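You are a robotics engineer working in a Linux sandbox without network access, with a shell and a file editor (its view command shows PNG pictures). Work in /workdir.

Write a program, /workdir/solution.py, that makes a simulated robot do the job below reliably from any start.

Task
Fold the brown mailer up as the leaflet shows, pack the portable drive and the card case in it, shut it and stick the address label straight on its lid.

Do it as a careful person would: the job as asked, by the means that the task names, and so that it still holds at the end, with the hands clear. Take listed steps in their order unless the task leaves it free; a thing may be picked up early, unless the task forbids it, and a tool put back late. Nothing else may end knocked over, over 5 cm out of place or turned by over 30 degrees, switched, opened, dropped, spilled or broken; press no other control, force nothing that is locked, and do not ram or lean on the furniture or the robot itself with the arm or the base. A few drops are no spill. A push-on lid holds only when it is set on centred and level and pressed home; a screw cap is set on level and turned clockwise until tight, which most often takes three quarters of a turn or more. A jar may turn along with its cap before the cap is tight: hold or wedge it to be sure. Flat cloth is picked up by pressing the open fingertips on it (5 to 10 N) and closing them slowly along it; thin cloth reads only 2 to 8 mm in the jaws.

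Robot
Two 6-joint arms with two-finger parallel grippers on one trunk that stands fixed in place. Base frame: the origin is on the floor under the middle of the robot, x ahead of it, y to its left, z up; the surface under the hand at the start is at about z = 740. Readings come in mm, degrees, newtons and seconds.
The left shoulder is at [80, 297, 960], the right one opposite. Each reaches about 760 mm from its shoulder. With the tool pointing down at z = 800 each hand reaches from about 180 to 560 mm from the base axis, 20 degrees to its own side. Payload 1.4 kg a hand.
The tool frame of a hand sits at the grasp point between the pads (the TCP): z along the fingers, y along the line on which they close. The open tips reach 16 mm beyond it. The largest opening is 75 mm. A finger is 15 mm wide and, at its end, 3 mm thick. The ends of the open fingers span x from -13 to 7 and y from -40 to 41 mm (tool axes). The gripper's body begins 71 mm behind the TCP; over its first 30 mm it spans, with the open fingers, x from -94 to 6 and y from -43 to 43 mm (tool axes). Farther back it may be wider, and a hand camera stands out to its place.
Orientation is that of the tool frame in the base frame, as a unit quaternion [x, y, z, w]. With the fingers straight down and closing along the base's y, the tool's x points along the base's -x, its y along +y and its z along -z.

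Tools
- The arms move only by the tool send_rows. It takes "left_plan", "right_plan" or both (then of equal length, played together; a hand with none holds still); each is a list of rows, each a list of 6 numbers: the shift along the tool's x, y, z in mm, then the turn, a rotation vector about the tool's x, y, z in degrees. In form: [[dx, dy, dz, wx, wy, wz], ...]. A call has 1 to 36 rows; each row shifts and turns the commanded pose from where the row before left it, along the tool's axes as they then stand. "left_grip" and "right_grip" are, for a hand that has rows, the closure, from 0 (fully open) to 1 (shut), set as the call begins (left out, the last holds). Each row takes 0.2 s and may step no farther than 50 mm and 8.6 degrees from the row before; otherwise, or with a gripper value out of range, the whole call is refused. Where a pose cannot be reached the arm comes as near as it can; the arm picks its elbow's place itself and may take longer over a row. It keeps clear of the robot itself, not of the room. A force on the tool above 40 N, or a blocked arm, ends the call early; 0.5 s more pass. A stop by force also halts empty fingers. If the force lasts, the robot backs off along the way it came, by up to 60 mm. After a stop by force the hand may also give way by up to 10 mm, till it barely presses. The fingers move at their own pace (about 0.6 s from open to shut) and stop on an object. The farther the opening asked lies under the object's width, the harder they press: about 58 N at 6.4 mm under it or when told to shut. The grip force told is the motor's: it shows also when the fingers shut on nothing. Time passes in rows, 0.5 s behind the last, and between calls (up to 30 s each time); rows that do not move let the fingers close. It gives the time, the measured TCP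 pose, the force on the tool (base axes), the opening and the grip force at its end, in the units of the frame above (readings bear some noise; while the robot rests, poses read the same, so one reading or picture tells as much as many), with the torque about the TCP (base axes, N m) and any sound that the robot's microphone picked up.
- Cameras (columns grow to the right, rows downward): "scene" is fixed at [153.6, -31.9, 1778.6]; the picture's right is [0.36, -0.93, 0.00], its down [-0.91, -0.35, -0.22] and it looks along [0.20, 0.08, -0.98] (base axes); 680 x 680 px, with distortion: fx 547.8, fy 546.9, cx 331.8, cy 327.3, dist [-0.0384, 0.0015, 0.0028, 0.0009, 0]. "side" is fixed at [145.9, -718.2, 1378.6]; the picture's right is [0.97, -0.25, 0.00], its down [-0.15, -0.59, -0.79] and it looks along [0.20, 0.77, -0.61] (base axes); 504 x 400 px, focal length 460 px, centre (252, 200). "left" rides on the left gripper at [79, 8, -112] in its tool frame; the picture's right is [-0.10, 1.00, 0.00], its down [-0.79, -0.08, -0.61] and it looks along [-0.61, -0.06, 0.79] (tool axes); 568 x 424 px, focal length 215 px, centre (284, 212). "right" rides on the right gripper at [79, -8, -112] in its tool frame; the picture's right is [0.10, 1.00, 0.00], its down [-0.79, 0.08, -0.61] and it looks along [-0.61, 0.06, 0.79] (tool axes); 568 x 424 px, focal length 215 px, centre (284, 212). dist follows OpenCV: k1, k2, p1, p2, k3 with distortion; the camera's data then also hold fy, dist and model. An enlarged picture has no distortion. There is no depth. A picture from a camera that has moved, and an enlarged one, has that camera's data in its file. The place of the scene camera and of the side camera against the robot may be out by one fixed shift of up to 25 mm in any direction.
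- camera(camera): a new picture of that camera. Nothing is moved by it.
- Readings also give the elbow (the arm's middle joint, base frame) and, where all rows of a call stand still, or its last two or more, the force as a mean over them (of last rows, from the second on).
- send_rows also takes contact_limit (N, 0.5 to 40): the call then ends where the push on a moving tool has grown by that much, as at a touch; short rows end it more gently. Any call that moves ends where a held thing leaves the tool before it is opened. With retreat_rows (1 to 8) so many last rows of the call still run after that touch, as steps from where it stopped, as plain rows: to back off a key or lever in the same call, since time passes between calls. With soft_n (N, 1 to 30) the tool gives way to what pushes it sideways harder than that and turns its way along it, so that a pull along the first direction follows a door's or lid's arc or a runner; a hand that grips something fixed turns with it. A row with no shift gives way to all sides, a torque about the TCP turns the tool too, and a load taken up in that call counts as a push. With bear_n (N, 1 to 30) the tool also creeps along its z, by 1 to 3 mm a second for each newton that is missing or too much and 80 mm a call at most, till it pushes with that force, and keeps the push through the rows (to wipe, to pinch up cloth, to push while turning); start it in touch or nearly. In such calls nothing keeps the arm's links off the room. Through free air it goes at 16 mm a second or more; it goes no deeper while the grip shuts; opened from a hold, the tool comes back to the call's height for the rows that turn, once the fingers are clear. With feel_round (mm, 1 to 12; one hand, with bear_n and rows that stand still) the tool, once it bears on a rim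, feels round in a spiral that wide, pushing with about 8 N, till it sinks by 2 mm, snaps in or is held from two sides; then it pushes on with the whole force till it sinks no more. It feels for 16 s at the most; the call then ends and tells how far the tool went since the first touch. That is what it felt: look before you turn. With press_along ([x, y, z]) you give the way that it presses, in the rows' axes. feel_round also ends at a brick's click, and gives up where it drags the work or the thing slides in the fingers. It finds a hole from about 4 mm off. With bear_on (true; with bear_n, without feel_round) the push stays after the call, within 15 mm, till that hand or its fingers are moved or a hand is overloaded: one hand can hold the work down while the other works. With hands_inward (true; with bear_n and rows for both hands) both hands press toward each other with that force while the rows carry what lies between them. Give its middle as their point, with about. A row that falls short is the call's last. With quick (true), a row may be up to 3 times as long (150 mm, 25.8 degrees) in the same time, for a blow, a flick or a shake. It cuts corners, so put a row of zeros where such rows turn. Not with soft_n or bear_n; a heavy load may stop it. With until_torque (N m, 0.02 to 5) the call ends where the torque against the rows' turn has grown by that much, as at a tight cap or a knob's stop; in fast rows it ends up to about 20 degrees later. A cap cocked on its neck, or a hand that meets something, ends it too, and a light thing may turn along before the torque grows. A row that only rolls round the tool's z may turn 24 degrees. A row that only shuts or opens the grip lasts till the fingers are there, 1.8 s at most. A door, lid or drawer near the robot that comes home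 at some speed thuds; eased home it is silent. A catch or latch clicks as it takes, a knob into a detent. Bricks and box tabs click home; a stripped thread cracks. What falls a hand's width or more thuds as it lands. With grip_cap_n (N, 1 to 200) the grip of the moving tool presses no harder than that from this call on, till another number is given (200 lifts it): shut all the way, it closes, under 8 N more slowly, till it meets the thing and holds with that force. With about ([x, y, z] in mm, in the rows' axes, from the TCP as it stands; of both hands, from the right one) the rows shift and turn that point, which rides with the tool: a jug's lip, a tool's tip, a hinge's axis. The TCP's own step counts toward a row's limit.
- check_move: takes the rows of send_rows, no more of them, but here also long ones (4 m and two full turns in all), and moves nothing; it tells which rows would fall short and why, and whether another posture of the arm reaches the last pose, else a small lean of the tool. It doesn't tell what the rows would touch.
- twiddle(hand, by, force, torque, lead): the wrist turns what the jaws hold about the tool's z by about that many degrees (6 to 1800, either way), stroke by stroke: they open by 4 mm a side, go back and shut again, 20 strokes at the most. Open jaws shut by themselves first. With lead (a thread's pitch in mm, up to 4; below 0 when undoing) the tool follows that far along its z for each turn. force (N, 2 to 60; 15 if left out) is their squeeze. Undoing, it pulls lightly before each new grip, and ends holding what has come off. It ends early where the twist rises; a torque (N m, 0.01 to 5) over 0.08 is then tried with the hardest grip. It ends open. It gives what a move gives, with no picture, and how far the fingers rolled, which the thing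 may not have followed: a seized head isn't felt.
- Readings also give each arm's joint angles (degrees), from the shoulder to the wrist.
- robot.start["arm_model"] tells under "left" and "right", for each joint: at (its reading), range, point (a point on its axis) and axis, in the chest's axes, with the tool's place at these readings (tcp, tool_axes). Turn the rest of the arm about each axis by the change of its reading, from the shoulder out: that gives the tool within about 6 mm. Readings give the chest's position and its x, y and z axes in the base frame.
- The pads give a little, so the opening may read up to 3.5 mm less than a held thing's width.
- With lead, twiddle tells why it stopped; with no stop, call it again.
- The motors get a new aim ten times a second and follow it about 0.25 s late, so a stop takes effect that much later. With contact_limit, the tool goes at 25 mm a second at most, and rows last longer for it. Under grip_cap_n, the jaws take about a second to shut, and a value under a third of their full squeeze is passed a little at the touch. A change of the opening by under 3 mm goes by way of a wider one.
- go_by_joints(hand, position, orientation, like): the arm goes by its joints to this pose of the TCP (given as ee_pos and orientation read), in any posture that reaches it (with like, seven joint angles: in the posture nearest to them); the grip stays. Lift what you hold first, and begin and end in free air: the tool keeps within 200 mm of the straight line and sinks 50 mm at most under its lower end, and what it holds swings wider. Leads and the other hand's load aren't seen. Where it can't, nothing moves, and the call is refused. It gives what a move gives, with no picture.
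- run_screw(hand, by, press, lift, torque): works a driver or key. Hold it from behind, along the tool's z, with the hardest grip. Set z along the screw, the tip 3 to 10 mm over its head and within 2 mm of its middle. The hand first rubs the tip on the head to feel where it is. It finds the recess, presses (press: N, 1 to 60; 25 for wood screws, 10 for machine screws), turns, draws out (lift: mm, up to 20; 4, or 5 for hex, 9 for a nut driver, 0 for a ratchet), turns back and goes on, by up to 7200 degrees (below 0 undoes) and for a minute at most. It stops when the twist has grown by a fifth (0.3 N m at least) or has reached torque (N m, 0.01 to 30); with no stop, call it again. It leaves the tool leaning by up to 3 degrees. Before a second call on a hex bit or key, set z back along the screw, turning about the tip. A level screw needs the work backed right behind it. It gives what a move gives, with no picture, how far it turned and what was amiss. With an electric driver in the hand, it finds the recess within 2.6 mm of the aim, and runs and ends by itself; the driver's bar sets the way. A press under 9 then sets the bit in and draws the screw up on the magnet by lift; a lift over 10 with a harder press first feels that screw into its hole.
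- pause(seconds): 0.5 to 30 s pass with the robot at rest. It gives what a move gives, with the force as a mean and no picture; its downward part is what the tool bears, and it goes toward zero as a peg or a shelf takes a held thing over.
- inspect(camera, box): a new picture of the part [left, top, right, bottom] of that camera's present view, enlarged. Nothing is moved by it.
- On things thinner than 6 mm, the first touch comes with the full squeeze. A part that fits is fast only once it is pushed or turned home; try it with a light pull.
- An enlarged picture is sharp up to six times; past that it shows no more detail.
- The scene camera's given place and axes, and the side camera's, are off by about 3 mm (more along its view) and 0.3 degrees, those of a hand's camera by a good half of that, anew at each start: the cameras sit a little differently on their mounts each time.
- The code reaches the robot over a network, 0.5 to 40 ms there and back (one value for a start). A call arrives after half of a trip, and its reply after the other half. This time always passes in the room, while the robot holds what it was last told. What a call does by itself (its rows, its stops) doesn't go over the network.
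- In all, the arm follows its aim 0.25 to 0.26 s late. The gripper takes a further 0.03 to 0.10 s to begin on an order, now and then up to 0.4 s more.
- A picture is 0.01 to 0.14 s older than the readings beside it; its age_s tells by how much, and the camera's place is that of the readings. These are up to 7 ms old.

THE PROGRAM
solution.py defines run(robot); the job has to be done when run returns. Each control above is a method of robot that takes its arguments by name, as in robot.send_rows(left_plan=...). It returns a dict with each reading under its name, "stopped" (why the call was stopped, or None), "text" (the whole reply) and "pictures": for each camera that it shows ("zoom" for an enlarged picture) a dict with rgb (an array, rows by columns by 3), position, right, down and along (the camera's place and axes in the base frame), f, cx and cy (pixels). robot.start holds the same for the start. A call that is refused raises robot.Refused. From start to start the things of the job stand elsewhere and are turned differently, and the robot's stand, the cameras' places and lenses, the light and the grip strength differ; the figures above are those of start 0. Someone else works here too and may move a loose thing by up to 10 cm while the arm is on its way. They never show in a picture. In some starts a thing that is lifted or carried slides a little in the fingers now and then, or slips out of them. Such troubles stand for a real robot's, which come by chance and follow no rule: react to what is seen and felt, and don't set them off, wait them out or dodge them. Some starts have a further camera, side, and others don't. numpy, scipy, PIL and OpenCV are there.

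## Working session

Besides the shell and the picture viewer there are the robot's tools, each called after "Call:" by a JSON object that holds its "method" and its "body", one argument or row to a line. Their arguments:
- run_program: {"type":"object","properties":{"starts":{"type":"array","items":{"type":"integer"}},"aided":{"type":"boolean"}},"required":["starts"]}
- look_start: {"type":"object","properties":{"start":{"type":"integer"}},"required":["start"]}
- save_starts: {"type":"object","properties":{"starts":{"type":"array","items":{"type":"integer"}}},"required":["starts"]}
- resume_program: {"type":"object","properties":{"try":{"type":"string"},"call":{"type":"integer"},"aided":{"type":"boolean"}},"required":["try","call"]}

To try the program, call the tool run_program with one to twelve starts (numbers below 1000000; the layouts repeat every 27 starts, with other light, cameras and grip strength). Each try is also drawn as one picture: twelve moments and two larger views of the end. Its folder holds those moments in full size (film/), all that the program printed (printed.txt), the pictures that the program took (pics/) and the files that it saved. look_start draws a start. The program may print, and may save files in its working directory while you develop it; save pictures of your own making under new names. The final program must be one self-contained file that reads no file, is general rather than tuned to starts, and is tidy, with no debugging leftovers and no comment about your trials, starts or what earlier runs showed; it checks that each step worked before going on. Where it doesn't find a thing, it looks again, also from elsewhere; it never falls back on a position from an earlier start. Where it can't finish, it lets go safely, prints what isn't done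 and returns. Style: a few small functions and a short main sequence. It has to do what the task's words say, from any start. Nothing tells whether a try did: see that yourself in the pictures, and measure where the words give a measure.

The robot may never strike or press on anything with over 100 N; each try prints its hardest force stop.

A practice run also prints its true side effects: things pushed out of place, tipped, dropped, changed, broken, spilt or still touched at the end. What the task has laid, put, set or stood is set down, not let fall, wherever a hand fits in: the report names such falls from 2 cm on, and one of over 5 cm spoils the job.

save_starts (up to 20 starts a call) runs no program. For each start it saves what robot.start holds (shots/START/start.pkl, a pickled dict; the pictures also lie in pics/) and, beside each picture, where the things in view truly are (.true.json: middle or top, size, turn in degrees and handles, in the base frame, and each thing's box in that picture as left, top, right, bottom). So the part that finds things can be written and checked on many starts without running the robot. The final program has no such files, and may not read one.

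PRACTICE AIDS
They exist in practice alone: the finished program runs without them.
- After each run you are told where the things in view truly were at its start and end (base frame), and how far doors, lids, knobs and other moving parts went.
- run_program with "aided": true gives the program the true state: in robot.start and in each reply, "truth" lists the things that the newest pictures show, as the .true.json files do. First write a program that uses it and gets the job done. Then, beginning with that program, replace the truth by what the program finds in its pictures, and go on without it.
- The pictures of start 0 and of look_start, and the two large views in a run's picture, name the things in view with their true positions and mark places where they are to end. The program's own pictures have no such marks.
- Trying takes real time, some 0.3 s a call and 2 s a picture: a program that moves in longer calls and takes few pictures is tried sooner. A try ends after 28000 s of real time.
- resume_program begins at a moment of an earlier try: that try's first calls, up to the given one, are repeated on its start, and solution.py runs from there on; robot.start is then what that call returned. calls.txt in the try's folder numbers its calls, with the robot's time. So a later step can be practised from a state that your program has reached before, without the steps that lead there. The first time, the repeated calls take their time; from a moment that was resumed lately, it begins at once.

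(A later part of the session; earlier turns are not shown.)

```bash
cd /workdir; cat dev/b_see.py
```

```text
# ---------------------------------------------------------------- pictures

# A tint: the weights of the logarithms of red, green and blue, and a faint and a clear contrast in that sum.
CARD, PAPER = ((1, 0, -1), 0.1, 0.4), ((1.5, 0, -0.5), 0.0, 0.4)
THINGS = {"drive": ((92, 54, 2, 17), ((-1, 0, 1), 0.25, 0.75)),
          "card case": ((72, 46, 2, 16), ((0.5, 0.5, -1), 0.4, 0.9)),
          "label": ((90, 70, 75, 75), ((0, 0.5, 0.5), 0.3, 1.1))}
LEAFLET = 208.5
SLOTS, PACKING_LEANS = {"drive": (4, -28), "card case": (4, 35)}, (-28, -36)


class View:
    """A picture with its camera; self.T places the camera in the base frame."""

    def __init__(self, picture):
        self.rgb = picture["rgb"]
        axes = np.stack([picture["right"], picture["down"], picture["along"]], 1)
        self.T = pose(picture["position"], Rotation.from_matrix(axes).as_matrix())
        self.f = vec(picture["f"], picture.get("fy", picture["f"]))
        self.centre = vec(picture["cx"], picture["cy"]) - 0.5
        self.dist = picture.get("dist", np.zeros(5))
        self.log = np.log(cv2.GaussianBlur(self.rgb.astype(np.float32), (0, 0), 0.7) + 6)
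        self.warmth, self.light = self.log[..., 0] - self.log[..., 2], self.log[..., :2].mean(-1)
        self.clear = np.ones(self.rgb.shape[:2], np.float32)

    def pixels(self, seen):
        """Pixels of points given in the camera's own frame."""
        x, y = (seen[..., i] / np.maximum(seen[..., 2], 1.0) for i in (0, 1))
        k1, k2, p1, p2, k3 = self.dist
        r = np.minimum(x * x + y * y, 2.0)
        gain = 1 + k1 * r + k2 * r ** 2 + k3 * r ** 3
        bent = [x * gain + 2 * p1 * x * y + p2 * (r + 2 * x * x), y * gain + p1 * (r + 2 * y * y) + 2 * p2 * x * y]
        return np.stack(bent, -1) * self.f + self.centre

    def project(self, points):
        return self.pixels(apply(inv(self.T), points))

    def hide(self, parts, margin):
        """Marks the pixels that these convex parts cover as not to be trusted."""
        for part in parts:
            seen = apply(inv(self.T), part)
            if (seen[:, 2] > 20).sum() > 2:
                hull = cv2.convexHull(np.clip(self.pixels(seen[seen[:, 2] > 20]), -5e3, 5e3).astype(np.int32))
                cv2.fillConvexPoly(self.clear, hull, 0)
                cv2.polylines(self.clear, [hull], True, 0, 2 * margin)

    def sample(self, image, pixels):
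        grid = np.clip(pixels, -1e4, 1e4).astype(np.float32)
        return cv2.remap(image, grid[..., 0], grid[..., 1], cv2.INTER_LINEAR, borderValue=0)


def outline_points(poses, eye, cuts=False):
    """The points of the mailer's outline as seen from the eye: their panels, places when flat and outward directions.
    With cuts, the points of the raised cut edges that face the eye instead."""
    owners, points, outward, cut = RIM
    rays = unit(points - np.array([apply(inv(poses[name]), eye) for name in PANELS])[owners])
    across = np.cross(rays, np.cross(Z, outward))
    shown = np.linalg.norm(across, axis=1) > 0.5
    across = unit(across) * np.where(np.sum(across * outward, 1) < 0, -1, 1)[:, None]
    edge = points + HALF * np.sign(across[:, 2:]) * Z * (not cuts)
    if cuts:
        shown &= cut & (np.sum(rays * outward, 1) < -0.55) & (on_panels(poses, owners, edge)[:, 2] > 8)
    for out, before, card in [(0, 1, False)] if cuts else [(1, np.inf, False), (4, np.inf, False), (-4, np.inf, True)]:
        shown[shown] = covered(poses, eye, on_panels(poses, owners[shown], (edge + out * across)[shown]), before) == card
    return owners[shown], edge[shown], across[shown]


def place_parts(parts, poses, offset=0.0):
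    owners, edge, across = parts
    return on_panels(poses, owners, edge + offset * across)


def find_edges(view, at, normal, span):
    """Along each normal: how far off the step from card to no card lies, and whether there is one."""
    steps = np.arange(-span - 2, span + 2.01, 0.5)
    line = at[:, None] + steps[:, None] * normal[:, None]
    profile = view.sample(view.warmth, line)
    drop = profile[:, :-8] - profile[:, 8:]
    drop[(drop > 1.3)] = 0
    best = np.argmax(drop * (1 - 0.3 * np.abs(steps[4:-4]) / span), 1)
    rows = np.arange(len(at))[:, None]
    window = profile[rows, best[:, None] + np.arange(9)]
    slope = np.maximum(window[:, :-1] - window[:, 1:], 0) ** 2 + 1e-12
    shift = steps[best] + 0.25 + 0.5 * (slope @ np.arange(8)) / slope.sum(1)
    visible = view.sample(view.clear, line).min(1) > 0.99
    return shift, visible & (drop[rows[:, 0], best] > 0.2), visible


def find_cuts(view, at, normal, span):
    """Along each normal: how far off a cut edge lies, as a dark line or the zigzag of its flutes, and whether there is one."""
    steps = np.arange(-span - 3, span + 3.01, 0.5)
    line = at[:, None] + steps[:, None] * normal[:, None]
    along = normal[:, None, ::-1] * (1, -1)
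    light = np.array([view.sample(view.light, line + side * along) for side in np.arange(-3.5, 4)])
    dark, rough = (profile[:, 6:-6] - np.maximum(profile[:, :-12], profile[:, 12:])
                   for profile in (-light.mean(0), np.abs(np.diff(light, 2, axis=0)).mean(0)))
    ridge = np.maximum(dark, 0) + 6 * rough
    best = np.argmax(ridge * (1 - 0.3 * np.abs(steps[6:-6]) / span), 1)
    visible = view.sample(view.clear, line).min(1) > 0.99
    return steps[6:-6][best], visible & (ridge[np.arange(len(at)), best] > 0.12), visible


def match_outline(views, places, poses, span):
    """Seeks the mailer's edges within this many pixels of where they should be; places are its poses in the cameras.
    Returns the matches and how many points were sought."""
    matches, sought = [], 0
    for (i, view), finder in product(enumerate(views), (find_edges, find_cuts)):
        parts = outline_points(poses, inv(places[i])[:3, 3], finder is find_cuts)
        if len(parts[0]):
            at, beside = (view.pixels(apply(places[i], place_parts(parts, poses, out))) for out in (0, 1))
            normal = unit(beside - at)
            shift, good, visible = finder(view, at, normal, span)
            matches.append((i, parts, good, normal, np.sum(at * normal, 1) + shift))
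            sought += visible.sum()
    return matches, max(sought, 20)


def evidence_of(found, sought):
    return found - 1.5 * (sought - found)


def rough_evidence(views, places, poses):
    matches, sought = match_outline(views, places, poses, 3)
    return evidence_of(sum(match[2].sum() for match in matches), sought)


def fit_outline(views, model, prior, spans, start):
    """Fits model(x) -> (the mailer's pose in each camera, its panels' poses) to the outline; x has mean 0 and this prior.
    Returns the evidence for the fit, the share of the outline that was found, x and its covariance."""
    x, firmness = np.array(start, float), np.linalg.inv(prior)
    for span in spans:
        matches, sought = match_outline(views, *model(x), span)

        def misses(y):
            places, poses = model(y)
            return np.concatenate([(np.sum(views[i].pixels(apply(places[i], place_parts(parts, poses))) * normal, 1) - aim)[good]
                                   for i, parts, good, normal, aim in matches] + [[]])

        miss = misses(x)
        J = np.stack([(misses(x + 0.1 * d) - miss) / 0.1 for d in np.eye(len(x))], 1)
        step = np.zeros(len(x))
        for scale in (span / 2, span / 3, span / 4, span / 4):
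            weight = 0.5 / (1 + ((miss + J @ step) / scale) ** 2) ** 2
            information = J.T @ (weight[:, None] * J) + firmness
            step = -np.linalg.solve(information, J.T @ (weight * miss) + firmness @ x)
        x = x + step
    found = np.sum(np.abs(miss + J @ step) < 1.2)
    return evidence_of(found, sought), found / sought, x, np.linalg.inv(information)


def search(view, tint, inner, outer, centre, spans, steps):
    """Tries a shape at all places (x, y, heading) of a grid. Returns the share of its outline that shows
    its colour at the inner points and not at the outer ones, and the place where that share is greatest."""
    weights, faint, clear = tint
    image = view.log @ np.float32(weights)
    xs, ys, headings = (c + np.arange(-(span // step), span // step + 1) * step
                        for c, span, step in zip(centre, spans, steps))
    places, found = corners(xs, ys, [TABLE]), []
    for heading in headings:
        a, b = (view.project(places[:, None] + points @ turn(Z * heading).T) for points in (inner, outer))
        trust = view.sample(view.clear, a) * view.sample(view.clear, b)
        contrast = np.clip((view.sample(image, a) - view.sample(image, b) - faint) / (clear - faint), -0.3, 1.3)
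        share = np.sum(trust * np.tanh(1.5 * contrast), 1) / np.maximum(trust.sum(1), 0.6 * len(inner))
        found.append((share.max(), (*places[share.argmax(), :2], heading)))
    return max(found)


def find_mailer(view, place, angles, spans):
    poses = folded(angles)
    for margin, steps in ((11, (12, 12, 4)), (5, (4, 4, 1.5))):
        parts = outline_points(poses, apply(inv(on_table(*place)), view.T[:3, 3]))
        if len(parts[0]) < 3:
            return 0.0, place
        inner, outer = (place_parts(parts, poses, offset)[::3] for offset in (-margin, margin))
        share, place = search(view, CARD, inner, outer, place, spans, steps)
        spans = np.multiply(steps, 1.5)
    return share, vec(*place)


def find_blank(view, angles):
    return find_mailer(view, (350, 0, 0), angles, (180, 250, 48))


def block_outline(size, eye, margin):
    """Points just inside and just outside the outline of a block (length, width, bottom, top) seen from the eye."""
    inner, outer = [], []
    for axis, sign, along in product((0, 1), (1, -1), np.linspace(-0.36, 0.36, 7)):
        out, edge = np.eye(3)[axis] * sign, np.eye(3)[1 - axis] * along * size[1 - axis]
        edge = edge + out * size[axis] / 2 + Z * (size[2] if eye @ out > size[axis] / 2 else size[3])
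        inner.append(edge - min(margin, 4) * out)
        outer.append(edge + margin * out)
    return np.array(inner), np.array(outer)


def find_block(view, thing, place, spans, lift=0.0):
    size, tint = THINGS[thing]
    size = np.add(size, (0, 0, lift, lift))
    for margin, steps in ((9, (6, 6, 12)), (4, (2, 2, 3)), (2.5, (0.7, 0.7, 1))):
        eye = apply(inv(on_table(*place)), view.T[:3, 3])
        flat = size if margin < 9 else (*size[:2], np.mean(size[2:]), np.mean(size[2:]))
        blur = 2 * np.linalg.norm(eye) / view.f[0]
        share, place = search(view, tint, *block_outline(flat, eye, max(margin, blur)), place, spans, steps)
        spans = np.multiply(steps, 2)
    return share, vec(*place)


def find_leaflet(view):
    """The middle of the foot of the leaflet, which leans at the back of the bench."""
    up = vec(sind(14), 0, cosd(14))
    edge = [(y * Y, up) for y in np.linspace(-200, 200, 24)]
    edge += [(LEAFLET * s * Y + h * up, -s * Y) for s in HAND for h in np.linspace(10, 200, 12)]
    edge, inward = np.array(edge).transpose(1, 0, 2)
    return search(view, PAPER, edge + 5 * inward, edge - 5 * inward, (700, -100, 0), (170, 190, 0), (3, 3, 1))
```

```bash
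cd /workdir; cat dev/c_arm.py dev/d_rig.py
```

```text
# ---------------------------------------------------------------- the arms

class Stuck(Exception):
    """A step could not be brought to its end."""


class Beaten(Exception):
    """A step has failed again and again."""


def need(condition, reason, failure=Stuck):
    if not condition:
        raise failure(reason)


WRIST = vec(44.1, 0, 166.3)
TIP = vec(0, 0, 16)
BAR = vec(6, 0, -57)
AXES = (2, 1, 1, 1, 0, 2)
STIFFNESS = vec(250, 450, 300, 18, 14, 7) * 1000 * np.radians(1) ** 2
LIMITS = np.array([(-140, 140), (-88, 118), (16, 175), (-88, 88), (-88, 88), (-118, 118)], float)


def hand(x, y, z, heading=0.0, lean_x=0.0, lean_y=0.0):
    """A tool pose by its fingertips' place, the heading of the fingers' broad side and the hand's lean."""
    R = turn((-lean_y, lean_x, 0)) @ turn(Z * heading) @ DOWN
    return pose(vec(x, y, z) - R @ TIP, R)


def hand_values(T):
    up = -T[:3, 2]
    lean = unit(up[:2]) * np.degrees(np.arccos(np.clip(up[2], -1, 1)))
    return vec(*apply(T, TIP), heading_of(turn((lean[1], -lean[0], 0)) @ T[:3, :3] @ DOWN), *lean)


def joints_for(s, T):
    """Joint angles (azimuth, shoulder, elbow, pitch, yaw, roll) that put hand s at the poses T."""
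    wrist = T[:, :3, 3] - T[:, :3, :3] @ WRIST - vec(60, 300 * s, 960)
    azimuth = np.degrees(np.arctan2(wrist[:, 1], wrist[:, 0]))
    M = Rotation.from_euler("z", -azimuth[:, None], degrees=True).as_matrix() @ T[:, :3, :3]
    pitch = np.degrees(np.arctan2(M[:, 0, 2], M[:, 2, 2])) % 360
    yaw = -np.degrees(np.arcsin(np.clip(M[:, 1, 2], -1, 1)))
    roll = np.degrees(np.arctan2(M[:, 1, 0], M[:, 1, 1]))
    out, up = np.hypot(wrist[:, 0], wrist[:, 1]) - 20 - 74 * sind(pitch), wrist[:, 2] - 74 * cosd(pitch)
    reach = np.hypot(out, up)
    bend = np.degrees(np.arccos(np.clip((reach ** 2 - 264 ** 2 - 252.25 ** 2) / (2 * 264 * 252.25), -1, 1)))
    shoulder = np.degrees(np.arctan2(out, up) - np.arctan2(252.25 * sind(bend), 264 + 252.25 * cosd(bend)))
    elbow = bend + 13.76 - np.maximum(reach - 516.25, 0)
    return np.stack([azimuth, shoulder, elbow, pitch - shoulder - bend - 13.76, yaw, roll], 1)


def joint_room(s, T):
    """How far the joints stay from their ends at each of the poses T."""
    q = joints_for(s, np.array(T))
    return np.minimum(q - LIMITS[:, 0], LIMITS[:, 1] - q).min(1)


def frames_of(s, q):
    steps = [pose((60, 300 * s, 960), turn(Z * q[0])), pose(20 * X, turn(Y * q[1])),
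             pose(264 * Z, turn(Y * (q[2] - 13.76))), pose(252.25 * Z, turn(Y * (q[3] + 13.76))),
             pose(74 * Z, turn(X * q[4])), pose(R=turn(Z * q[5]))]
    return list(accumulate(steps, np.matmul))


def joint_frames(s, T):
    return frames_of(s, joints_for(s, T[None])[0])


def feasible(s, T):
    """T, or where a joint is at its end, the pose that turns about the fingertips as that joint demands."""
    tip = apply(T, TIP)
    for _ in range(40):
        q = joints_for(s, T[None])[0]
        if joint_room(s, [T])[0] >= 0:
            return T
        if q[2] < LIMITS[2, 0]:
            T = about(tip, 0.5 * unit(np.cross(T[:3, 2], tip - vec(60, 300 * s, 960)))) @ T
        else:
            T = frames_of(s, np.clip(q, LIMITS[:, 0] + 0.3, LIMITS[:, 1] - 0.3))[-1] @ pose(WRIST)
            T = pose(tip - apply(T, TIP)) @ T
    raise Stuck(f"a pose lies beyond the {HAND[s]} arm's reach")


def twist(axis, point, centre):
    return np.r_[np.radians(np.cross(axis, centre - point)), axis]


# What an arm's readings may miss: joint offsets, sag, shift and tilt of its mount, shift of its camera.
FAULT_MEAN = {s: np.zeros(19) for s in (1, -1)}
FAULT_SIGMA = np.r_[1, 1, 1, 2, 1.2, 1.5, 0.3, 0.3, 1, 0.5, 0.5, 7, 3, 3, 0.6, 0.8, 1.5, 1.5, 1.5]


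def fault_effects(s, T, camera=False):
    """How each fault shifts and turns the tool (or its camera) about the TCP."""
    frames, tcp = joint_frames(s, T), T[:3, 3]
    weight = apply(T, (-54, 0, -126))
    joints = [twist(F[:3, axis], F[:3, 3], tcp) for F, axis in zip(frames, AXES)]
    sag = [j * (np.cross(F[:3, 3] - weight, Z) @ j[3:]) / 100 for F, j in zip(frames[1:], joints[1:])]
    tilt = [twist(axis, frames[0][:3, 3], tcp) for axis in (X, Y)]
    return np.vstack([joints, sag, np.eye(3, 6), tilt, np.c_[T[:3, :3].T * camera, np.zeros((3, 3))]]).T


def nudged(T, change, centre):
    return pose(change[:3]) @ about(centre, change[3:]) @ T


def give(s, T, force, point):
    """How far the command must lie beyond pose T (shift and turn) to push with this force at this point."""
    joints = np.array([twist(F[:3, axis], F[:3, 3], point) for F, axis in zip(joint_frames(s, T), AXES)])
    return (joints[:, :3] @ force / STIFFNESS) @ joints


def corners(x, y, z):
    return np.array(list(product(x, y, z)), float)


def hand_parts(s, opening):
    """Corner points, in the tool frame, of convex parts that together hold the hand; the last two are its camera."""
    sections = [(16, -6, 2.5), (-14, -32, 7), (-35, -50, 15), (-52, -95, 23), (-72, -95, 38)]
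    parts = []
    for side in (1, -1):
        rings = [corners((6, x), (side * opening / 2, side * (opening / 2 + t)), [z]) for z, x, t in sections]
        parts += [np.vstack(rings[:3]), np.vstack(rings[2:])]
    return parts + [corners((-95, 6), (-50, 50), (-71, -101)), corners((-80, -8), (-36, 36), (-101, -200)),
                    corners((-10, 80), (-5 + 5 * s, 5 + 5 * s), (-125, -142)),
                    corners((72, 103), (8 * s - 14, 8 * s + 14), (-112, -144))]


# The upper arm, the forearm, the wrist and its motor, each in the frame of its joint.
LINKS = [(1, corners((-45, 45), (-45, 45), (-45, 309))), (2, corners((-38, 38), (-38, 38), (-38, 285))),
         (3, corners((-32, 32), (-38, 38), (-32, 106))), (3, corners((-102, -25), (-31, 31), (25, 106)))]


def arm_parts(s, T, opening):
    frames = joint_frames(s, T)
    return [apply(T, part) for part in hand_parts(s, opening)] + [apply(frames[i], part) for i, part in LINKS]


CHEST = corners((-100, 150), (-400, 400), (860, 897))


def room(s, poses):
    """The least of the joints' room (degrees) and a third of the arm's distance from the chest, at each pose."""
    gaps = []
    for T in poses:
        parts = np.array(arm_parts(s, T, 0)[4:])[[0, 1, 2, 3, 5, 6, 7]]
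        skin = (parts[:, None] + parts[:, :, None]) / 2
        gaps.append(np.maximum(skin - CHEST.max(0), CHEST.min(0) - skin).max(-1).min())
    return np.minimum(joint_room(s, poses), np.array(gaps) / 3)


def roomiest(s, options, poses_of, wanted=6.0):
    """The first option whose poses all leave the arm the room wanted, else the one that leaves it most."""
    rooms = []
    for option in options:
        rooms.append(room(s, poses_of(option)).min())
        if rooms[-1] >= wanted:
            break
    return options[np.argmax(rooms)]


def within_reach(s, T, axis=Y, wanted=6.0):
    """T, turned about this axis through the fingertips by as little as the arm needs."""
    poses = [about(apply(T, TIP), axis * lean) @ T for lean in sorted(range(-30, 31, 2), key=abs)]
    return roomiest(s, poses, lambda option: [option], wanted)


# ---------------------------------------------------------------- the robot, and what it believes

FAULTS = {1: slice(0, 19), -1: slice(19, 38), "scene": slice(38, 44), "mailer": slice(44, 47)}
FAR = 50.0


class Rig:
    """Moves the hands to true poses; keeps one Gaussian belief about the arms' faults, the scene camera's
    and the mailer's place, and refines it with every picture."""

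    def __init__(self, robot):
        self.robot, self.reply = robot, robot.start
        self.scene = View(robot.start["pictures"]["scene"])
        self.aim = {s: self.reading(s) for s in HAND}
        self.mean = np.r_[FAULT_MEAN[1], FAULT_MEAN[-1], np.zeros(9)]
        self.cov = np.diag(np.r_[FAULT_SIGMA, FAULT_SIGMA, 12, 12, 12, 0.3, 0.3, 0.3, 30, 30, 10] ** 2)
        self.angles = {name: 0.0 for name in PANELS if name != "floor"}
        self.clicks, self.rests, self.places = 0, {}, {}

    @property
    def mailer(self):
        return on_table(*self.mean[FAULTS["mailer"]])

    def reading(self, s):
        quaternion = self.reply[HAND[s] + "_orientation"]
        return pose(self.reply[HAND[s] + "_ee_pos"], Rotation.from_quat(quaternion).as_matrix())

    def opening(self, s):
        return self.reply[HAND[s] + "_grip_width"]

    def load(self, s):
        return self.reply[HAND[s] + "_wrist_force"][2]

    def felt(self, s):
        """The force on a hand in the mailer's axes, mirrored for the right one."""
        return self.reply[HAND[s] + "_wrist_force"] @ self.mailer[:3, :3] * (1, s, 1)

    def short(self, s, T):
        """How far a hand's fingertips are from where T has them."""
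        return apply(T, TIP) - apply(self.where(s), TIP)

    def corrected(self, s, T, sign=1):
        return nudged(T, sign * fault_effects(s, T) @ self.mean[FAULTS[s]], T[:3, 3])

    def where(self, s):
        return self.corrected(s, self.reading(s))

    def aimed(self, s):
        return self.corrected(s, self.aim[s])

    def at(self, s, x, y, z, heading=0.0, lean_x=0.0, lean_y=0.0):
        """A pose in the mailer's frame, given as for the left hand and mirrored for the right."""
        return within_reach(s, self.mailer @ hand(x, s * y, z, s * heading, lean_x, s * lean_y), self.mailer[:3, 1])

    def row_poses(self, paths, step):
        """Poses, row by row, through each hand's waypoints; the hands pass their waypoints together."""
        last = {s: hand_values(self.aim[s]) for s in paths}
        poses = {s: [] for s in paths}
        for i in range(max(map(len, paths.values()))):
            goal = {s: hand_values(path[min(i, len(path) - 1)]) for s, path in paths.items()}
            change = np.array([goal[s] - last[s] for s in paths])
            turning = np.hypot(change[:, 3], np.linalg.norm(change[:, 4:], axis=1)).max()
            n = int(max(np.linalg.norm(change[:, :3], axis=1).max() / step, turning / 6.5)) + 1
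            for s in paths:
                poses[s] += [feasible(s, hand(*values)) for values in np.linspace(last[s], goal[s], n + 1)[1:]]
            last = goal
        return poses

    def play(self, poses, **orders):
        """Sends one call's rows. Returns why they were stopped, if they were."""
        for s, path in poses.items():
            rows = [inv(a) @ b for a, b in zip([self.aim[s]] + path, path)]
            orders[HAND[s] + "_plan"] = [np.r_[row[:3, 3], turn_of(row)].round(4).tolist() for row in rows]
        pressed = {s: self.reading(s) for s in HAND if self.load(s) > 10}
        try:
            self.reply = self.robot.send_rows(**orders)
        except self.robot.Refused as refusal:
            raise Stuck(str(refusal))
        self.aim.update({s: path[-1] for s, path in poses.items()})
        self.clicks += self.reply["text"].count("click")
        if self.reply["stopped"] or "out of reach" in self.reply["text"]:
            self.aim = {s: pressed.get(s, self.reading(s)) for s in HAND}
            return self.reply["stopped"] or "a hand fell short of its aim"

    def move(self, paths, step=40, grip=None, wait=0, carrying=False, **orders):
        """Takes each hand along its path in rows of this many mm, after setting its grip."""
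        poses = self.row_poses({s: [self.corrected(s, T, -1) for T in path] for s, path in paths.items()}, step)
        for s in paths:
            poses[s] += [poses[s][-1]] * wait
            if grip is not None:
                orders[HAND[s] + "_grip"] = float(grip)
        idle, slips = {s: [self.aim[s]] for s in HAND if s not in paths}, 0
        while any(poses.values()):
            stop = self.play({s: path[:36] for s, path in poses.items()}, **orders)
            if not stop:
                poses = {s: path[36:] for s, path in poses.items()}
            elif "left the tool" in stop and not carrying and slips < 3:
                row, slips = int(re.search(r"row (\d+)|$", stop)[1] or 1), slips + 1
                poses = self.row_poses({**idle, **{s: path[min(row, len(path)) - 1:] for s, path in poses.items()}}, 12)
            else:
                raise Stuck(stop)

    def reach(self, s, T, **options):
        """Moves to T in free air, and makes up for what the joints' friction leaves."""
        self.move({s: [T]}, **options)
        for _ in range(2):
            if np.linalg.norm(self.short(s, T)) > 2:
                self.move({s: [pose(0.8 * self.short(s, T)) @ self.aimed(s)]}, step=3, carrying=options.get("carrying", False))

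    def grip(self, s, closure, force=200):
        aims = dict(self.aim)
        if self.play({s: [self.aim[s]] * 5}, grip_cap_n=force, **{HAND[s] + "_grip": float(closure)}):
            self.play(self.row_poses({s: [T] for s, T in aims.items()}, 12))

    def touch(self, s, T, start=7.0, lowest=-9.0, stride=2.0, **options):
        """Lowers the hand from above T till it bears on something. Returns T at the height of that touch."""
        for height in np.arange(start, lowest, -stride):
            self.move({s: [pose(height * Z) @ T]}, step=15, **options)
            if self.load(s) > 4.5:
                break
        return pose((self.where(s)[2, 3] - T[2, 3]) * Z) @ T

    def pushing(self, s, T, force, part=TIP):
        """The aim at which this part of the hand, held at T, presses with this force (mailer's axes, mirrored)."""
        point = apply(T, part)
        return nudged(T, give(s, T, self.mailer[:3, :3] @ (vec(1, s, 1) * force), point), point)

    def bearing(self, s, force, counter=(0, 0)):
        """The aim at which a hand that rests on the mailer presses it down, and counters the other one's push."""
        T, part = self.rests[s]
        return self.pushing(s, T, (*counter, -force), part)

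    def settle(self, *hands):
        """The record of a command drifts in contact and is lost at a stop; in free air the command is about where the hand is."""
        for s in hands:
            off = inv(self.aim[s]) @ self.reading(s)
            self.aim[s] = self.aim[s] @ pose(0.7 * off[:3, 3], turn(0.7 * turn_of(off)))

    def view(self, camera, centre=None, radius=None):
        """A new picture of a hand's camera or of the scene camera, which may be enlarged round a point."""
        name = HAND.get(camera, camera)
        if radius and camera == "scene":
            half = radius * self.scene.f[0] / np.linalg.norm(centre - self.scene.T[:3, 3])
            middle = np.clip(self.scene.project(centre), half, np.array(self.scene.rgb.shape[1::-1]) - half)
            box = np.r_[middle - half, middle + half].round().astype(int).tolist()
            view = View(self.robot.inspect(camera=name, box=box)["pictures"]["zoom"])
        else:
            view = View(self.robot.camera(camera=name)["pictures"][name])
        view.camera, view.read = camera, view.T
        view.pivot = (self.reading(camera) if camera in HAND else view.T)[:3, 3]
        view.effects = np.zeros((6, len(self.mean)))
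        view.effects[:, FAULTS[camera]] = fault_effects(camera, self.reading(camera), True) if camera in HAND else np.eye(6)
        view.T = nudged(view.read, view.effects @ self.mean, view.pivot)
        for s in HAND:
            parts = arm_parts(s, self.where(s), self.opening(s))
            view.hide(parts[:6] if s == camera else parts, 5)
        view.hide([CHEST], 5)
        return view

    def first_guess(self, views, angles):
        """Searches each view for the mailer. Returns the shifts of the cameras and of the mailer that explain it."""
        believed = self.mean[FAULTS["mailer"]]
        found = [find_mailer(view, believed, angles, (132, 132, 36)) for view in views]
        best = max(zip(found, views), key=lambda f: f[0][0] + 0.2 * (f[1].camera == "scene"))[0][1]
        shifts = []
        for view, (share, place) in zip(views, found):
            D = on_table(*best) @ inv(on_table(*place)) if share > 0.3 else np.eye(4)
            shifts += [apply(D, view.pivot) - view.pivot, turn_of(D)]
        return np.concatenate(shifts + [best - believed])

    def fit(self, views, guesses, moved, crease):
        """The best fit among the guesses, and among all angles of this crease if one is named:
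        its evidence, the share of the outline found, and the new belief."""
        cov = self.cov.copy()
        cov[FAULTS["mailer"], FAULTS["mailer"]] += np.diag([moved, moved, moved / 3]) ** 2
        H = np.vstack([view.effects for view in views] + [np.eye(len(cov))[FAULTS["mailer"]]])
        play = [vec(0.8, 0.8, 0.8, 0.35, 0.35, 0.25) * (1 if view.camera in HAND else 0.05) for view in views]
        spread = H @ cov @ H.T + np.diag(np.r_[np.concatenate(play), 0, 0, 0] ** 2)
        poses = folded({**self.angles, **guesses[0]})
        bent = [12 if any(name in guess for guess in guesses) else 3 if poses[name][2, 2] < 0.97 else 1 for name in self.angles]
        prior, gain = block_diag(spread, np.diag(bent) ** 2), cov @ H.T @ np.linalg.inv(spread)
        expected, n = H @ self.mean, len(H)

        def placed(x):
            z = expected + x[:n]
            return [inv(nudged(v.read, z[6 * i:6 * i + 6], v.pivot)) @ on_table(*z[-3:]) for i, v in enumerate(views)]

        def refined(angles, start, spans):
            def bent_by(x):
                return {name: angles[name] + change for name, change in zip(self.angles, x[n:])}

            fit = fit_outline(views, lambda x: (placed(x), folded(bent_by(x))), prior, spans, np.r_[start, [0] * len(bent)])
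            return *fit, bent_by(fit[2])

        start = self.first_guess(views, {**self.angles, **guesses[0]}) if moved >= FAR else np.zeros(n)
        fits = [refined({**self.angles, **guess}, start, (20, 12, 7, 4, 2.5, 2)) for guess in guesses]
        if crease:
            *_, x, _, angles = max(fits, key=lambda fit: fit[0])
            trials = [{**angles, crease: angle} for angle in range(-25, 116, 5)]
            fits.append(refined(max(trials, key=lambda trial: rough_evidence(views, placed(x), folded(trial))), x[:n], (5, 3, 2)))
        evidence, share, x, left, angles = max(fits, key=lambda fit: fit[0])
        return evidence, share, self.mean + gain @ x[:n], cov - gain @ (spread - left[:n, :n]) @ gain.T, angles

    def look(self, cameras, *guesses, moved=3.0, crease=None):
        """Fits the mailer to new pictures. It may have moved by so much, and the creases that the guesses name
        may be far off their last angles. Tells whether it was found."""
        centre = apply(self.mailer, (np.interp(self.angles["back"], (0, 90), (90, 20)), 0, 40))
        views = [self.view(camera, centre, 320) for camera in cameras]
        evidence, share, *belief = self.fit(views, guesses or [{}], moved, crease)
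        if share < 0.8 and moved < FAR:
            far = self.fit(views, guesses or [{}], FAR, crease)
            share, *belief = far[1:] if far[0] > evidence + 40 else (share, *belief)
        if share > 0.5:
            self.mean, self.cov, self.angles = belief
        self.views, self.share = views, share
        return share > 0.5
```

```bash
cd /workdir; cat dev/e_bench.py
```

```text
# ---------------------------------------------------------------- the bench

READY = (-20, 230, 130, -25, -8, 28)
LOOKOUTS = ((290, 390, 230), (450, 290, 210), (330, 150, 230))
PRESS, TRIES, FOUND = 20.0, 4, 0.45


def go(rig, s, *places, **options):
    rig.move({s: [rig.at(s, *place) for place in places]}, **options)


def raised(T, height):
    return pose(height * Z) @ T


def dwell(rig, seconds):
    """A fold that is held sets further."""
    rig.reply = rig.robot.pause(seconds=seconds)
    rig.clicks += rig.reply["text"].count("click")


def aside(rig, s, place=READY):
    """A pose beside the mailer, however that is turned."""
    u, v, z, heading, lean_x, lean_y = place
    x, y = rig.mailer[:2, 3]
    return within_reach(s, hand(max(x, 350) + u, y + s * v, TABLE + z, s * heading, lean_x, s * lean_y))


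def see(rig, *guesses, moved=4.0, crease=None):
    """Takes both hands aside and looks at the mailer; from other places too, till it is made out."""
    for place in (READY, (-70, 190, 190, 0, -10, 25), (0, 270, 200, -70, -10, 30)):
        rig.move({s: [aside(rig, s, place)] for s in HAND})
        rig.settle(*HAND)
        if rig.look([1, -1, "scene"], *guesses, moved=moved, crease=crease):
            return
    raise Stuck("the mailer cannot be made out")


def locate(rig, thing, hands, finder):
    """Looks for a thing from one place after another."""
    for x, y, z in LOOKOUTS:
        rig.move({s: [within_reach(s, hand(x, s * y, TABLE + z, 0, -10, 0))] for s in hands})
        for camera in (*hands, "scene"):
            share, place = finder(rig.view(camera)); say(rig, thing, camera, share, place)
            if share > FOUND:
                rig.places[thing] = vec(*place)
                return rig.places[thing]
    raise Stuck(f"the {thing} is nowhere to be seen")


def locate_loose(rig, thing):
    s, place, spans = (-1, (470, -400, 0), (230, 220, 48)) if thing == "label" else (1, (430, 230, 0), (300, 280, 90))
    locate(rig, thing, [s], lambda view: find_block(view, thing, place, spans))


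def calibrate(rig):
    """Shows the flat mailer to each hand's camera from several sides."""
    for s in HAND:
        rig.move({-s: [aside(rig, -s, (-20, 330, 170, -60, 0, 10))], s: [aside(rig, s)]}, grip=1)
        for i, place in enumerate(((-20, 120, 120, -90, 0, 25), (70, 70, 100, 0, -25, 0),
                                   (-10, 10, 100, -45, 0, 0), (30, 60, 100, 50, 0, 10))):
            rig.move({s: [aside(rig, s, place)]})
            rig.look([s, "scene"], moved=2 if i else FAR)
    see(rig)


def survey(rig):
    rig.mean[FAULTS["mailer"]] = locate(rig, "mailer", HAND, lambda view: find_blank(view, rig.angles))
    calibrate(rig)
    locate(rig, "leaflet", HAND, find_leaflet)
    for thing in THINGS:
        locate_loose(rig, thing)


# For each part of the work: how far ahead and to the right of the mailer's middle it needs room.
ROOM = {"flat": ((310, 155), (75, 270)), "walls": ((85, 262),), "right side": ((125, 345), (105, 392)),
        "lid": ((215, 175),), "label": ((70, 190),)}


def station(rig, work):
    """Where the mailer should lie for this work: in both arms' reach, clear of the leaflet and the label's feeder."""
    far, middle, _ = rig.places["leaflet"]
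    x = {"flat": np.clip(385, far - 360, far - 312), "walls": min(408, far - 205), "right side": min(400, far - 205),
         "lid": min(400, far - 238), "label": 490}[work]
    y = np.clip(middle + 40, -100, -25) if work == "flat" else -25
    feeder = apply(on_table(*rig.places["label"]), corners(np.linspace(-45, 97, 20), np.linspace(-60, 60, 17), [0]))
    for ahead, aside in ROOM[work]:
        y = feeder[feeder[:, 0] < x + ahead, 1].max(initial=y - aside) + aside
    return on_table(x, y, 12 * (work == "label"))


def plant(rig, s, x, y, *lean, grip=1.0, force=PRESS):
    """Presses the fingertips on the card."""
    go(rig, s, (x, y, 110, *lean), (x, y, 25, *lean), grip=grip, grip_cap_n=200)
    rig.rests[s] = rig.touch(s, rig.at(s, x, y, 3, *lean)), TIP
    rig.move({s: [rig.bearing(s, force)]}, step=12)


def hold_down(rig, s, *place, **options):
    plant(rig, s, *place, **options)
    confirm(rig, -s)


def confirm(rig, camera):
    before = rig.mailer
    rig.look([camera, "scene"])
    need(np.linalg.norm((rig.mailer - before)[:2, 3]) < 10, "the mailer has been moved")


def let_up(rig, s, height=110):
    T, _ = rig.rests.pop(s)
    rig.move({s: [T, raised(T, 12)]}, step=10)
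    rig.move({s: [raised(T, height)]})
    rig.settle(s)


def halfway(start, goal):
    """A place on the mailer's way that keeps it off the label's feeder."""
    return on_table(min(start[0, 3], goal[0, 3]), max(start[1, 3], goal[1, 3]), (heading_of(start) + heading_of(goal)) / 2)


def turnable(rig):
    return all(rig.angles["outer", s] < 15 for s in HAND)


def tow(rig, goals, slack):
    """Takes fingertips that bear on the card to these poses; the aims run ahead by as much as friction demands."""
    leads = {s: apply(rig.aimed(s), TIP) - apply(rig.where(s), TIP) for s in goals}
    for _ in range(14):
        rig.move({s: [pose(leads[s]) @ goals[s] if s in goals else aside(rig, s)] for s in HAND}, step=10)
        shorts = {s: rig.short(s, T) * (1, 1, 0) for s, T in goals.items()}
        if np.linalg.norm(list(shorts.values()), axis=1).max() < slack:
            break
        for s, short in shorts.items():
            leads[s] = np.clip(leads[s] + short + 0.3 * (rig.load(s) - 9) * Z, -60, 60)
    pass; say(rig, 1, 'towed %d' % _); say(rig, -1, 'towed')


def drag(rig, goal):
    """Slides the mailer along under the fingertips, which cling to it better than the table does.
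    Turning it takes both hands, on the side flaps."""
    ahead = np.clip(370 - min(rig.mailer[0, 3], goal[0, 3]), 0, 100) * (rig.angles["back"] < 10)
    spots = {s: (ahead, 140, -90, 0, 15) for s in HAND} if turnable(rig) else {1: (-5, 0, 0, -30, 0)}
    for s, spot in spots.items():
        plant(rig, s, *spot, force=9)
    tips = {s: apply(inv(rig.mailer) @ rig.where(s), TIP) * (1, s, 1) for s in spots}
    for place, slack in ((halfway(rig.mailer, goal), 20), (goal, 3)):
        rig.mean[FAULTS["mailer"]] = *place[:2, 3], heading_of(place)
        tow(rig, {s: rig.at(s, *tips[s], *spot[2:]) for s, spot in spots.items()}, slack)
    rig.rests.update({s: (rig.where(s), TIP) for s in spots})
    rig.move({s: [rig.bearing(s, 5)] for s in spots}, step=8)
    for s in spots:
        let_up(rig, s)


def lies_at(rig, goal, slack=12.0):
    off = inv(goal) @ rig.mailer
    return np.hypot(*off[:2, 3]) < slack and abs(heading_of(off)) < slack / 3


def bring(rig, work, mover=drag, slack=12.0):
    for tries_left in range(TRIES, -1, -1):
        goal = station(rig, work)
        if mover is drag and not turnable(rig):
            goal = pose(goal[:3, 3], rig.mailer[:3, :3])
        if lies_at(rig, goal, slack if tries_left else 2 * slack):
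            return
        need(tries_left, "the mailer cannot be slid to where there is room", Beaten)
        attempt(rig, mover, goal)
        see(rig, moved=FAR)


def withdraw(rig):
    """Lets go of the card and takes the hands back the way their fingers point, then up."""
    for s in sorted(HAND, key=lambda s: s in rig.rests):
        rig.rests.pop(s, None)
        for _ in range(3):
            try:
                if apply(rig.where(s), TIP)[2] < TABLE + 250 and rig.opening(s) < 60:
                    rig.move({s: [rig.where(s)]}, grip=1 - (rig.opening(s) + 12) / 75, grip_cap_n=200, wait=3)
                T = rig.where(s) @ pose((0, 0, -60))
                rig.move({s: [T, raised(T, max(TABLE + 130 - apply(T, TIP)[2], 0))]}, step=15)
                rig.settle(s)
                break
            except Stuck:
                continue


def attempt(rig, action, *arguments):
    """Runs an action; where it gets stuck, frees the hands. Tells whether it ran to its end."""
    try:
        action(rig, *arguments)
        return True
    except Stuck as reason:
        print(f"{action.__name__}: {reason}"); peek(rig, 'stuck')
        withdraw(rig)
        return False


# ---------------------------------------------------------------- the drive and the card case

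def footprint(thing, place):
    length, width = THINGS[thing][0][:2]
    return apply(on_table(*place), corners(np.linspace(-0.5, 0.5, 5) * length, np.linspace(-0.5, 0.5, 3) * width, [0]))


def zones(rig, thing):
    """Outlines of where a loose thing must not lie: where the mailer and the hands will go, the leaflet,
    the other thing, and beyond the bench's edges."""
    far, middle, _ = rig.places["leaflet"]
    flat, parts = station(rig, "flat"), []
    blank = np.vstack([apply(folded(rig.angles)[name], panel[3]) for name, panel in PANELS.items()])
    parts.append(apply(rig.mailer, blank))
    if rig.angles["back"] < 20:
        parts = [np.vstack([apply(T, blank) for T in (rig.mailer, halfway(rig.mailer, flat), flat)]),
                 apply(flat, corners((150, 245), (0, 255), [0]))]
    parts += [corners((0, 500), (-900, 900), [0]), corners((far - 20, 1200), (-900, middle + 255), [0]),
              corners((far + 90, 1200), (-900, 900), [0]), corners((0, 1200), (middle + 460, 1200), [0])]
    parts += [footprint(other, rig.places[other]) for other in SLOTS if other != thing]
    return [cv2.convexHull(np.float32(part[:, :2])) for part in parts]


def clearance(outlines, thing, place):
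    return min(-cv2.pointPolygonTest(outline, (x, y), True)
               for outline in outlines for x, y, _ in footprint(thing, place))


def grasp_on(place, way):
    """The left hand across a thing that lies at this place."""
    flip, lean, tilt = way
    return on_table(*place) @ turned(flip) @ hand(0, 0, 6 + abs(tilt) / 6, 0, lean, tilt)


def turned(heading):
    return pose(R=turn(Z * heading))


def way_for(places, leans):
    """A way to grasp that the arm can take at the first place and keep, without its tilt, at the others."""
    ways = [(flip, lean, tilt) for tilt in (0, -7, 7, -14, 14) for lean in leans for flip in (0, 180)]

    def poses(way):
        grasps = [grasp_on(places[0], way)] + [grasp_on(place, (0, way[1], 0)) for place in places[1:]]
        return [raised(T, height) for T in grasps for height in (0, 55)]

    way = roomiest(1, ways, poses, 4)
    return way if room(1, poses(way)).min() > 0 else None


def sight(rig, thing, goal, leans):
    """Hovers over a thing till it is seen twice in the same place. Returns the grasp and its lean."""
    for looks in range(2 * TRIES):
        place = rig.places[thing]
        way = way_for([place, goal], leans)
        need(way, f"the {thing} lies out of reach")
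        T = grasp_on(place, way)
        over = [raised(rig.aimed(1), max(TABLE + 100 - rig.aimed(1)[2, 3], 0)), raised(T, 90)]
        rig.move({1: over * bool(np.linalg.norm(rig.short(1, T)[:2]) > 20) + [raised(T, 55 - 10 * (looks % 2))]}, grip=0)
        rig.settle(1)
        share, seen = find_block(rig.view(1), thing, place, (120, 120, 90)); say(rig, thing, 1, share, seen)
        if share < FOUND:
            locate_loose(rig, thing)
            continue
        rig.places[thing] = vec(*seen[:2], place[2] + wrap(seen[2] - place[2], 180))
        if looks and np.abs(rig.places[thing] - place).max() < 5:
            return grasp_on(rig.places[thing], way), way[1]
    raise Stuck(f"the {thing} is not where it was seen")


def set_down(rig, thing, end):
    """Lowers a held thing till it stands, and lets it go."""
    rig.touch(1, end, start=apply(rig.where(1), TIP)[2] - apply(end, TIP)[2] - 3, stride=3, carrying=True)
    rig.grip(1, 1 - (THINGS[thing][0][1] + 8) / 75); say(rig, 1, 'set')
    rig.move({1: [raised(rig.where(1), 30)]}, step=10)


def carry(rig, thing, goal, leans, way_in):
    """Picks a thing up and sets it down at the goal; way_in(pose at the goal) gives the waypoints to it."""
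    T, lean = sight(rig, thing, goal, leans)
    width = THINGS[thing][0][1]
    rig.reach(1, raised(T, 20), grip=max(1 - (width + 20) / 75, 0), step=15)
    rig.move({1: [raised(rig.aimed(1), -20)]}, step=8)
    need(rig.short(1, T)[2] > -5, f"a finger came down on the {thing}")
    rig.grip(1, 1, force=30); say(rig, 1, 'gripped')
    need(abs(rig.opening(1) - width) < 5, f"the jaws missed the {thing}")
    end = grasp_on(goal, (0, lean, 0))
    try:
        rig.move({1: [raised(T, 30), *way_in(end)]}, step=20, carrying=True)
    except Stuck:
        if rig.opening(1) > width - 6 and "left the tool" not in rig.reply["text"]:
            set_down(rig, thing, raised(rig.where(1), end[2, 3] - rig.where(1)[2, 3]))
        raise
    rig.places[thing] = vec(*goal)
    need(rig.opening(1) > width - 6, f"the {thing} slipped out of the jaws")
    set_down(rig, thing, end)


def out_of_the_way(rig, thing):
    place = rig.places[thing]
    return clearance(zones(rig, thing), thing, place) > 5 and way_for([place], PACKING_LEANS)


def set_aside(rig, thing):
    """Moves a thing to the far left of the bench, lying as it will be packed."""
    outlines, middle = zones(rig, thing), rig.places["leaflet"][1]
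    places = [(x, y, 0) for x in range(540, 700, 10) for y in middle + np.arange(150, 450, 10) if np.hypot(x - 60, y - 300) < 620]
    goal = max(places, key=lambda place: min(clearance(outlines, thing, place), 25) - place[0] / 20); say(rig, thing, 'goal', clearance(outlines, thing, goal), goal)
    leans = (-28, -40, -15, 0, 12, 25)
    if not way_for([rig.places[thing], goal], leans):
        goal = (340, rig.places[thing][1], 0)
    carry(rig, thing, goal, leans, lambda end: [raised(end, 30), raised(end, 16)])
    sight(rig, thing, goal, PACKING_LEANS)


def clear_bench(rig):
    for thing in sorted(SLOTS, key=lambda thing: -rig.places[thing][0]) * TRIES:
        if not out_of_the_way(rig, thing):
            attempt(rig, set_aside, thing)
    see(rig)
```

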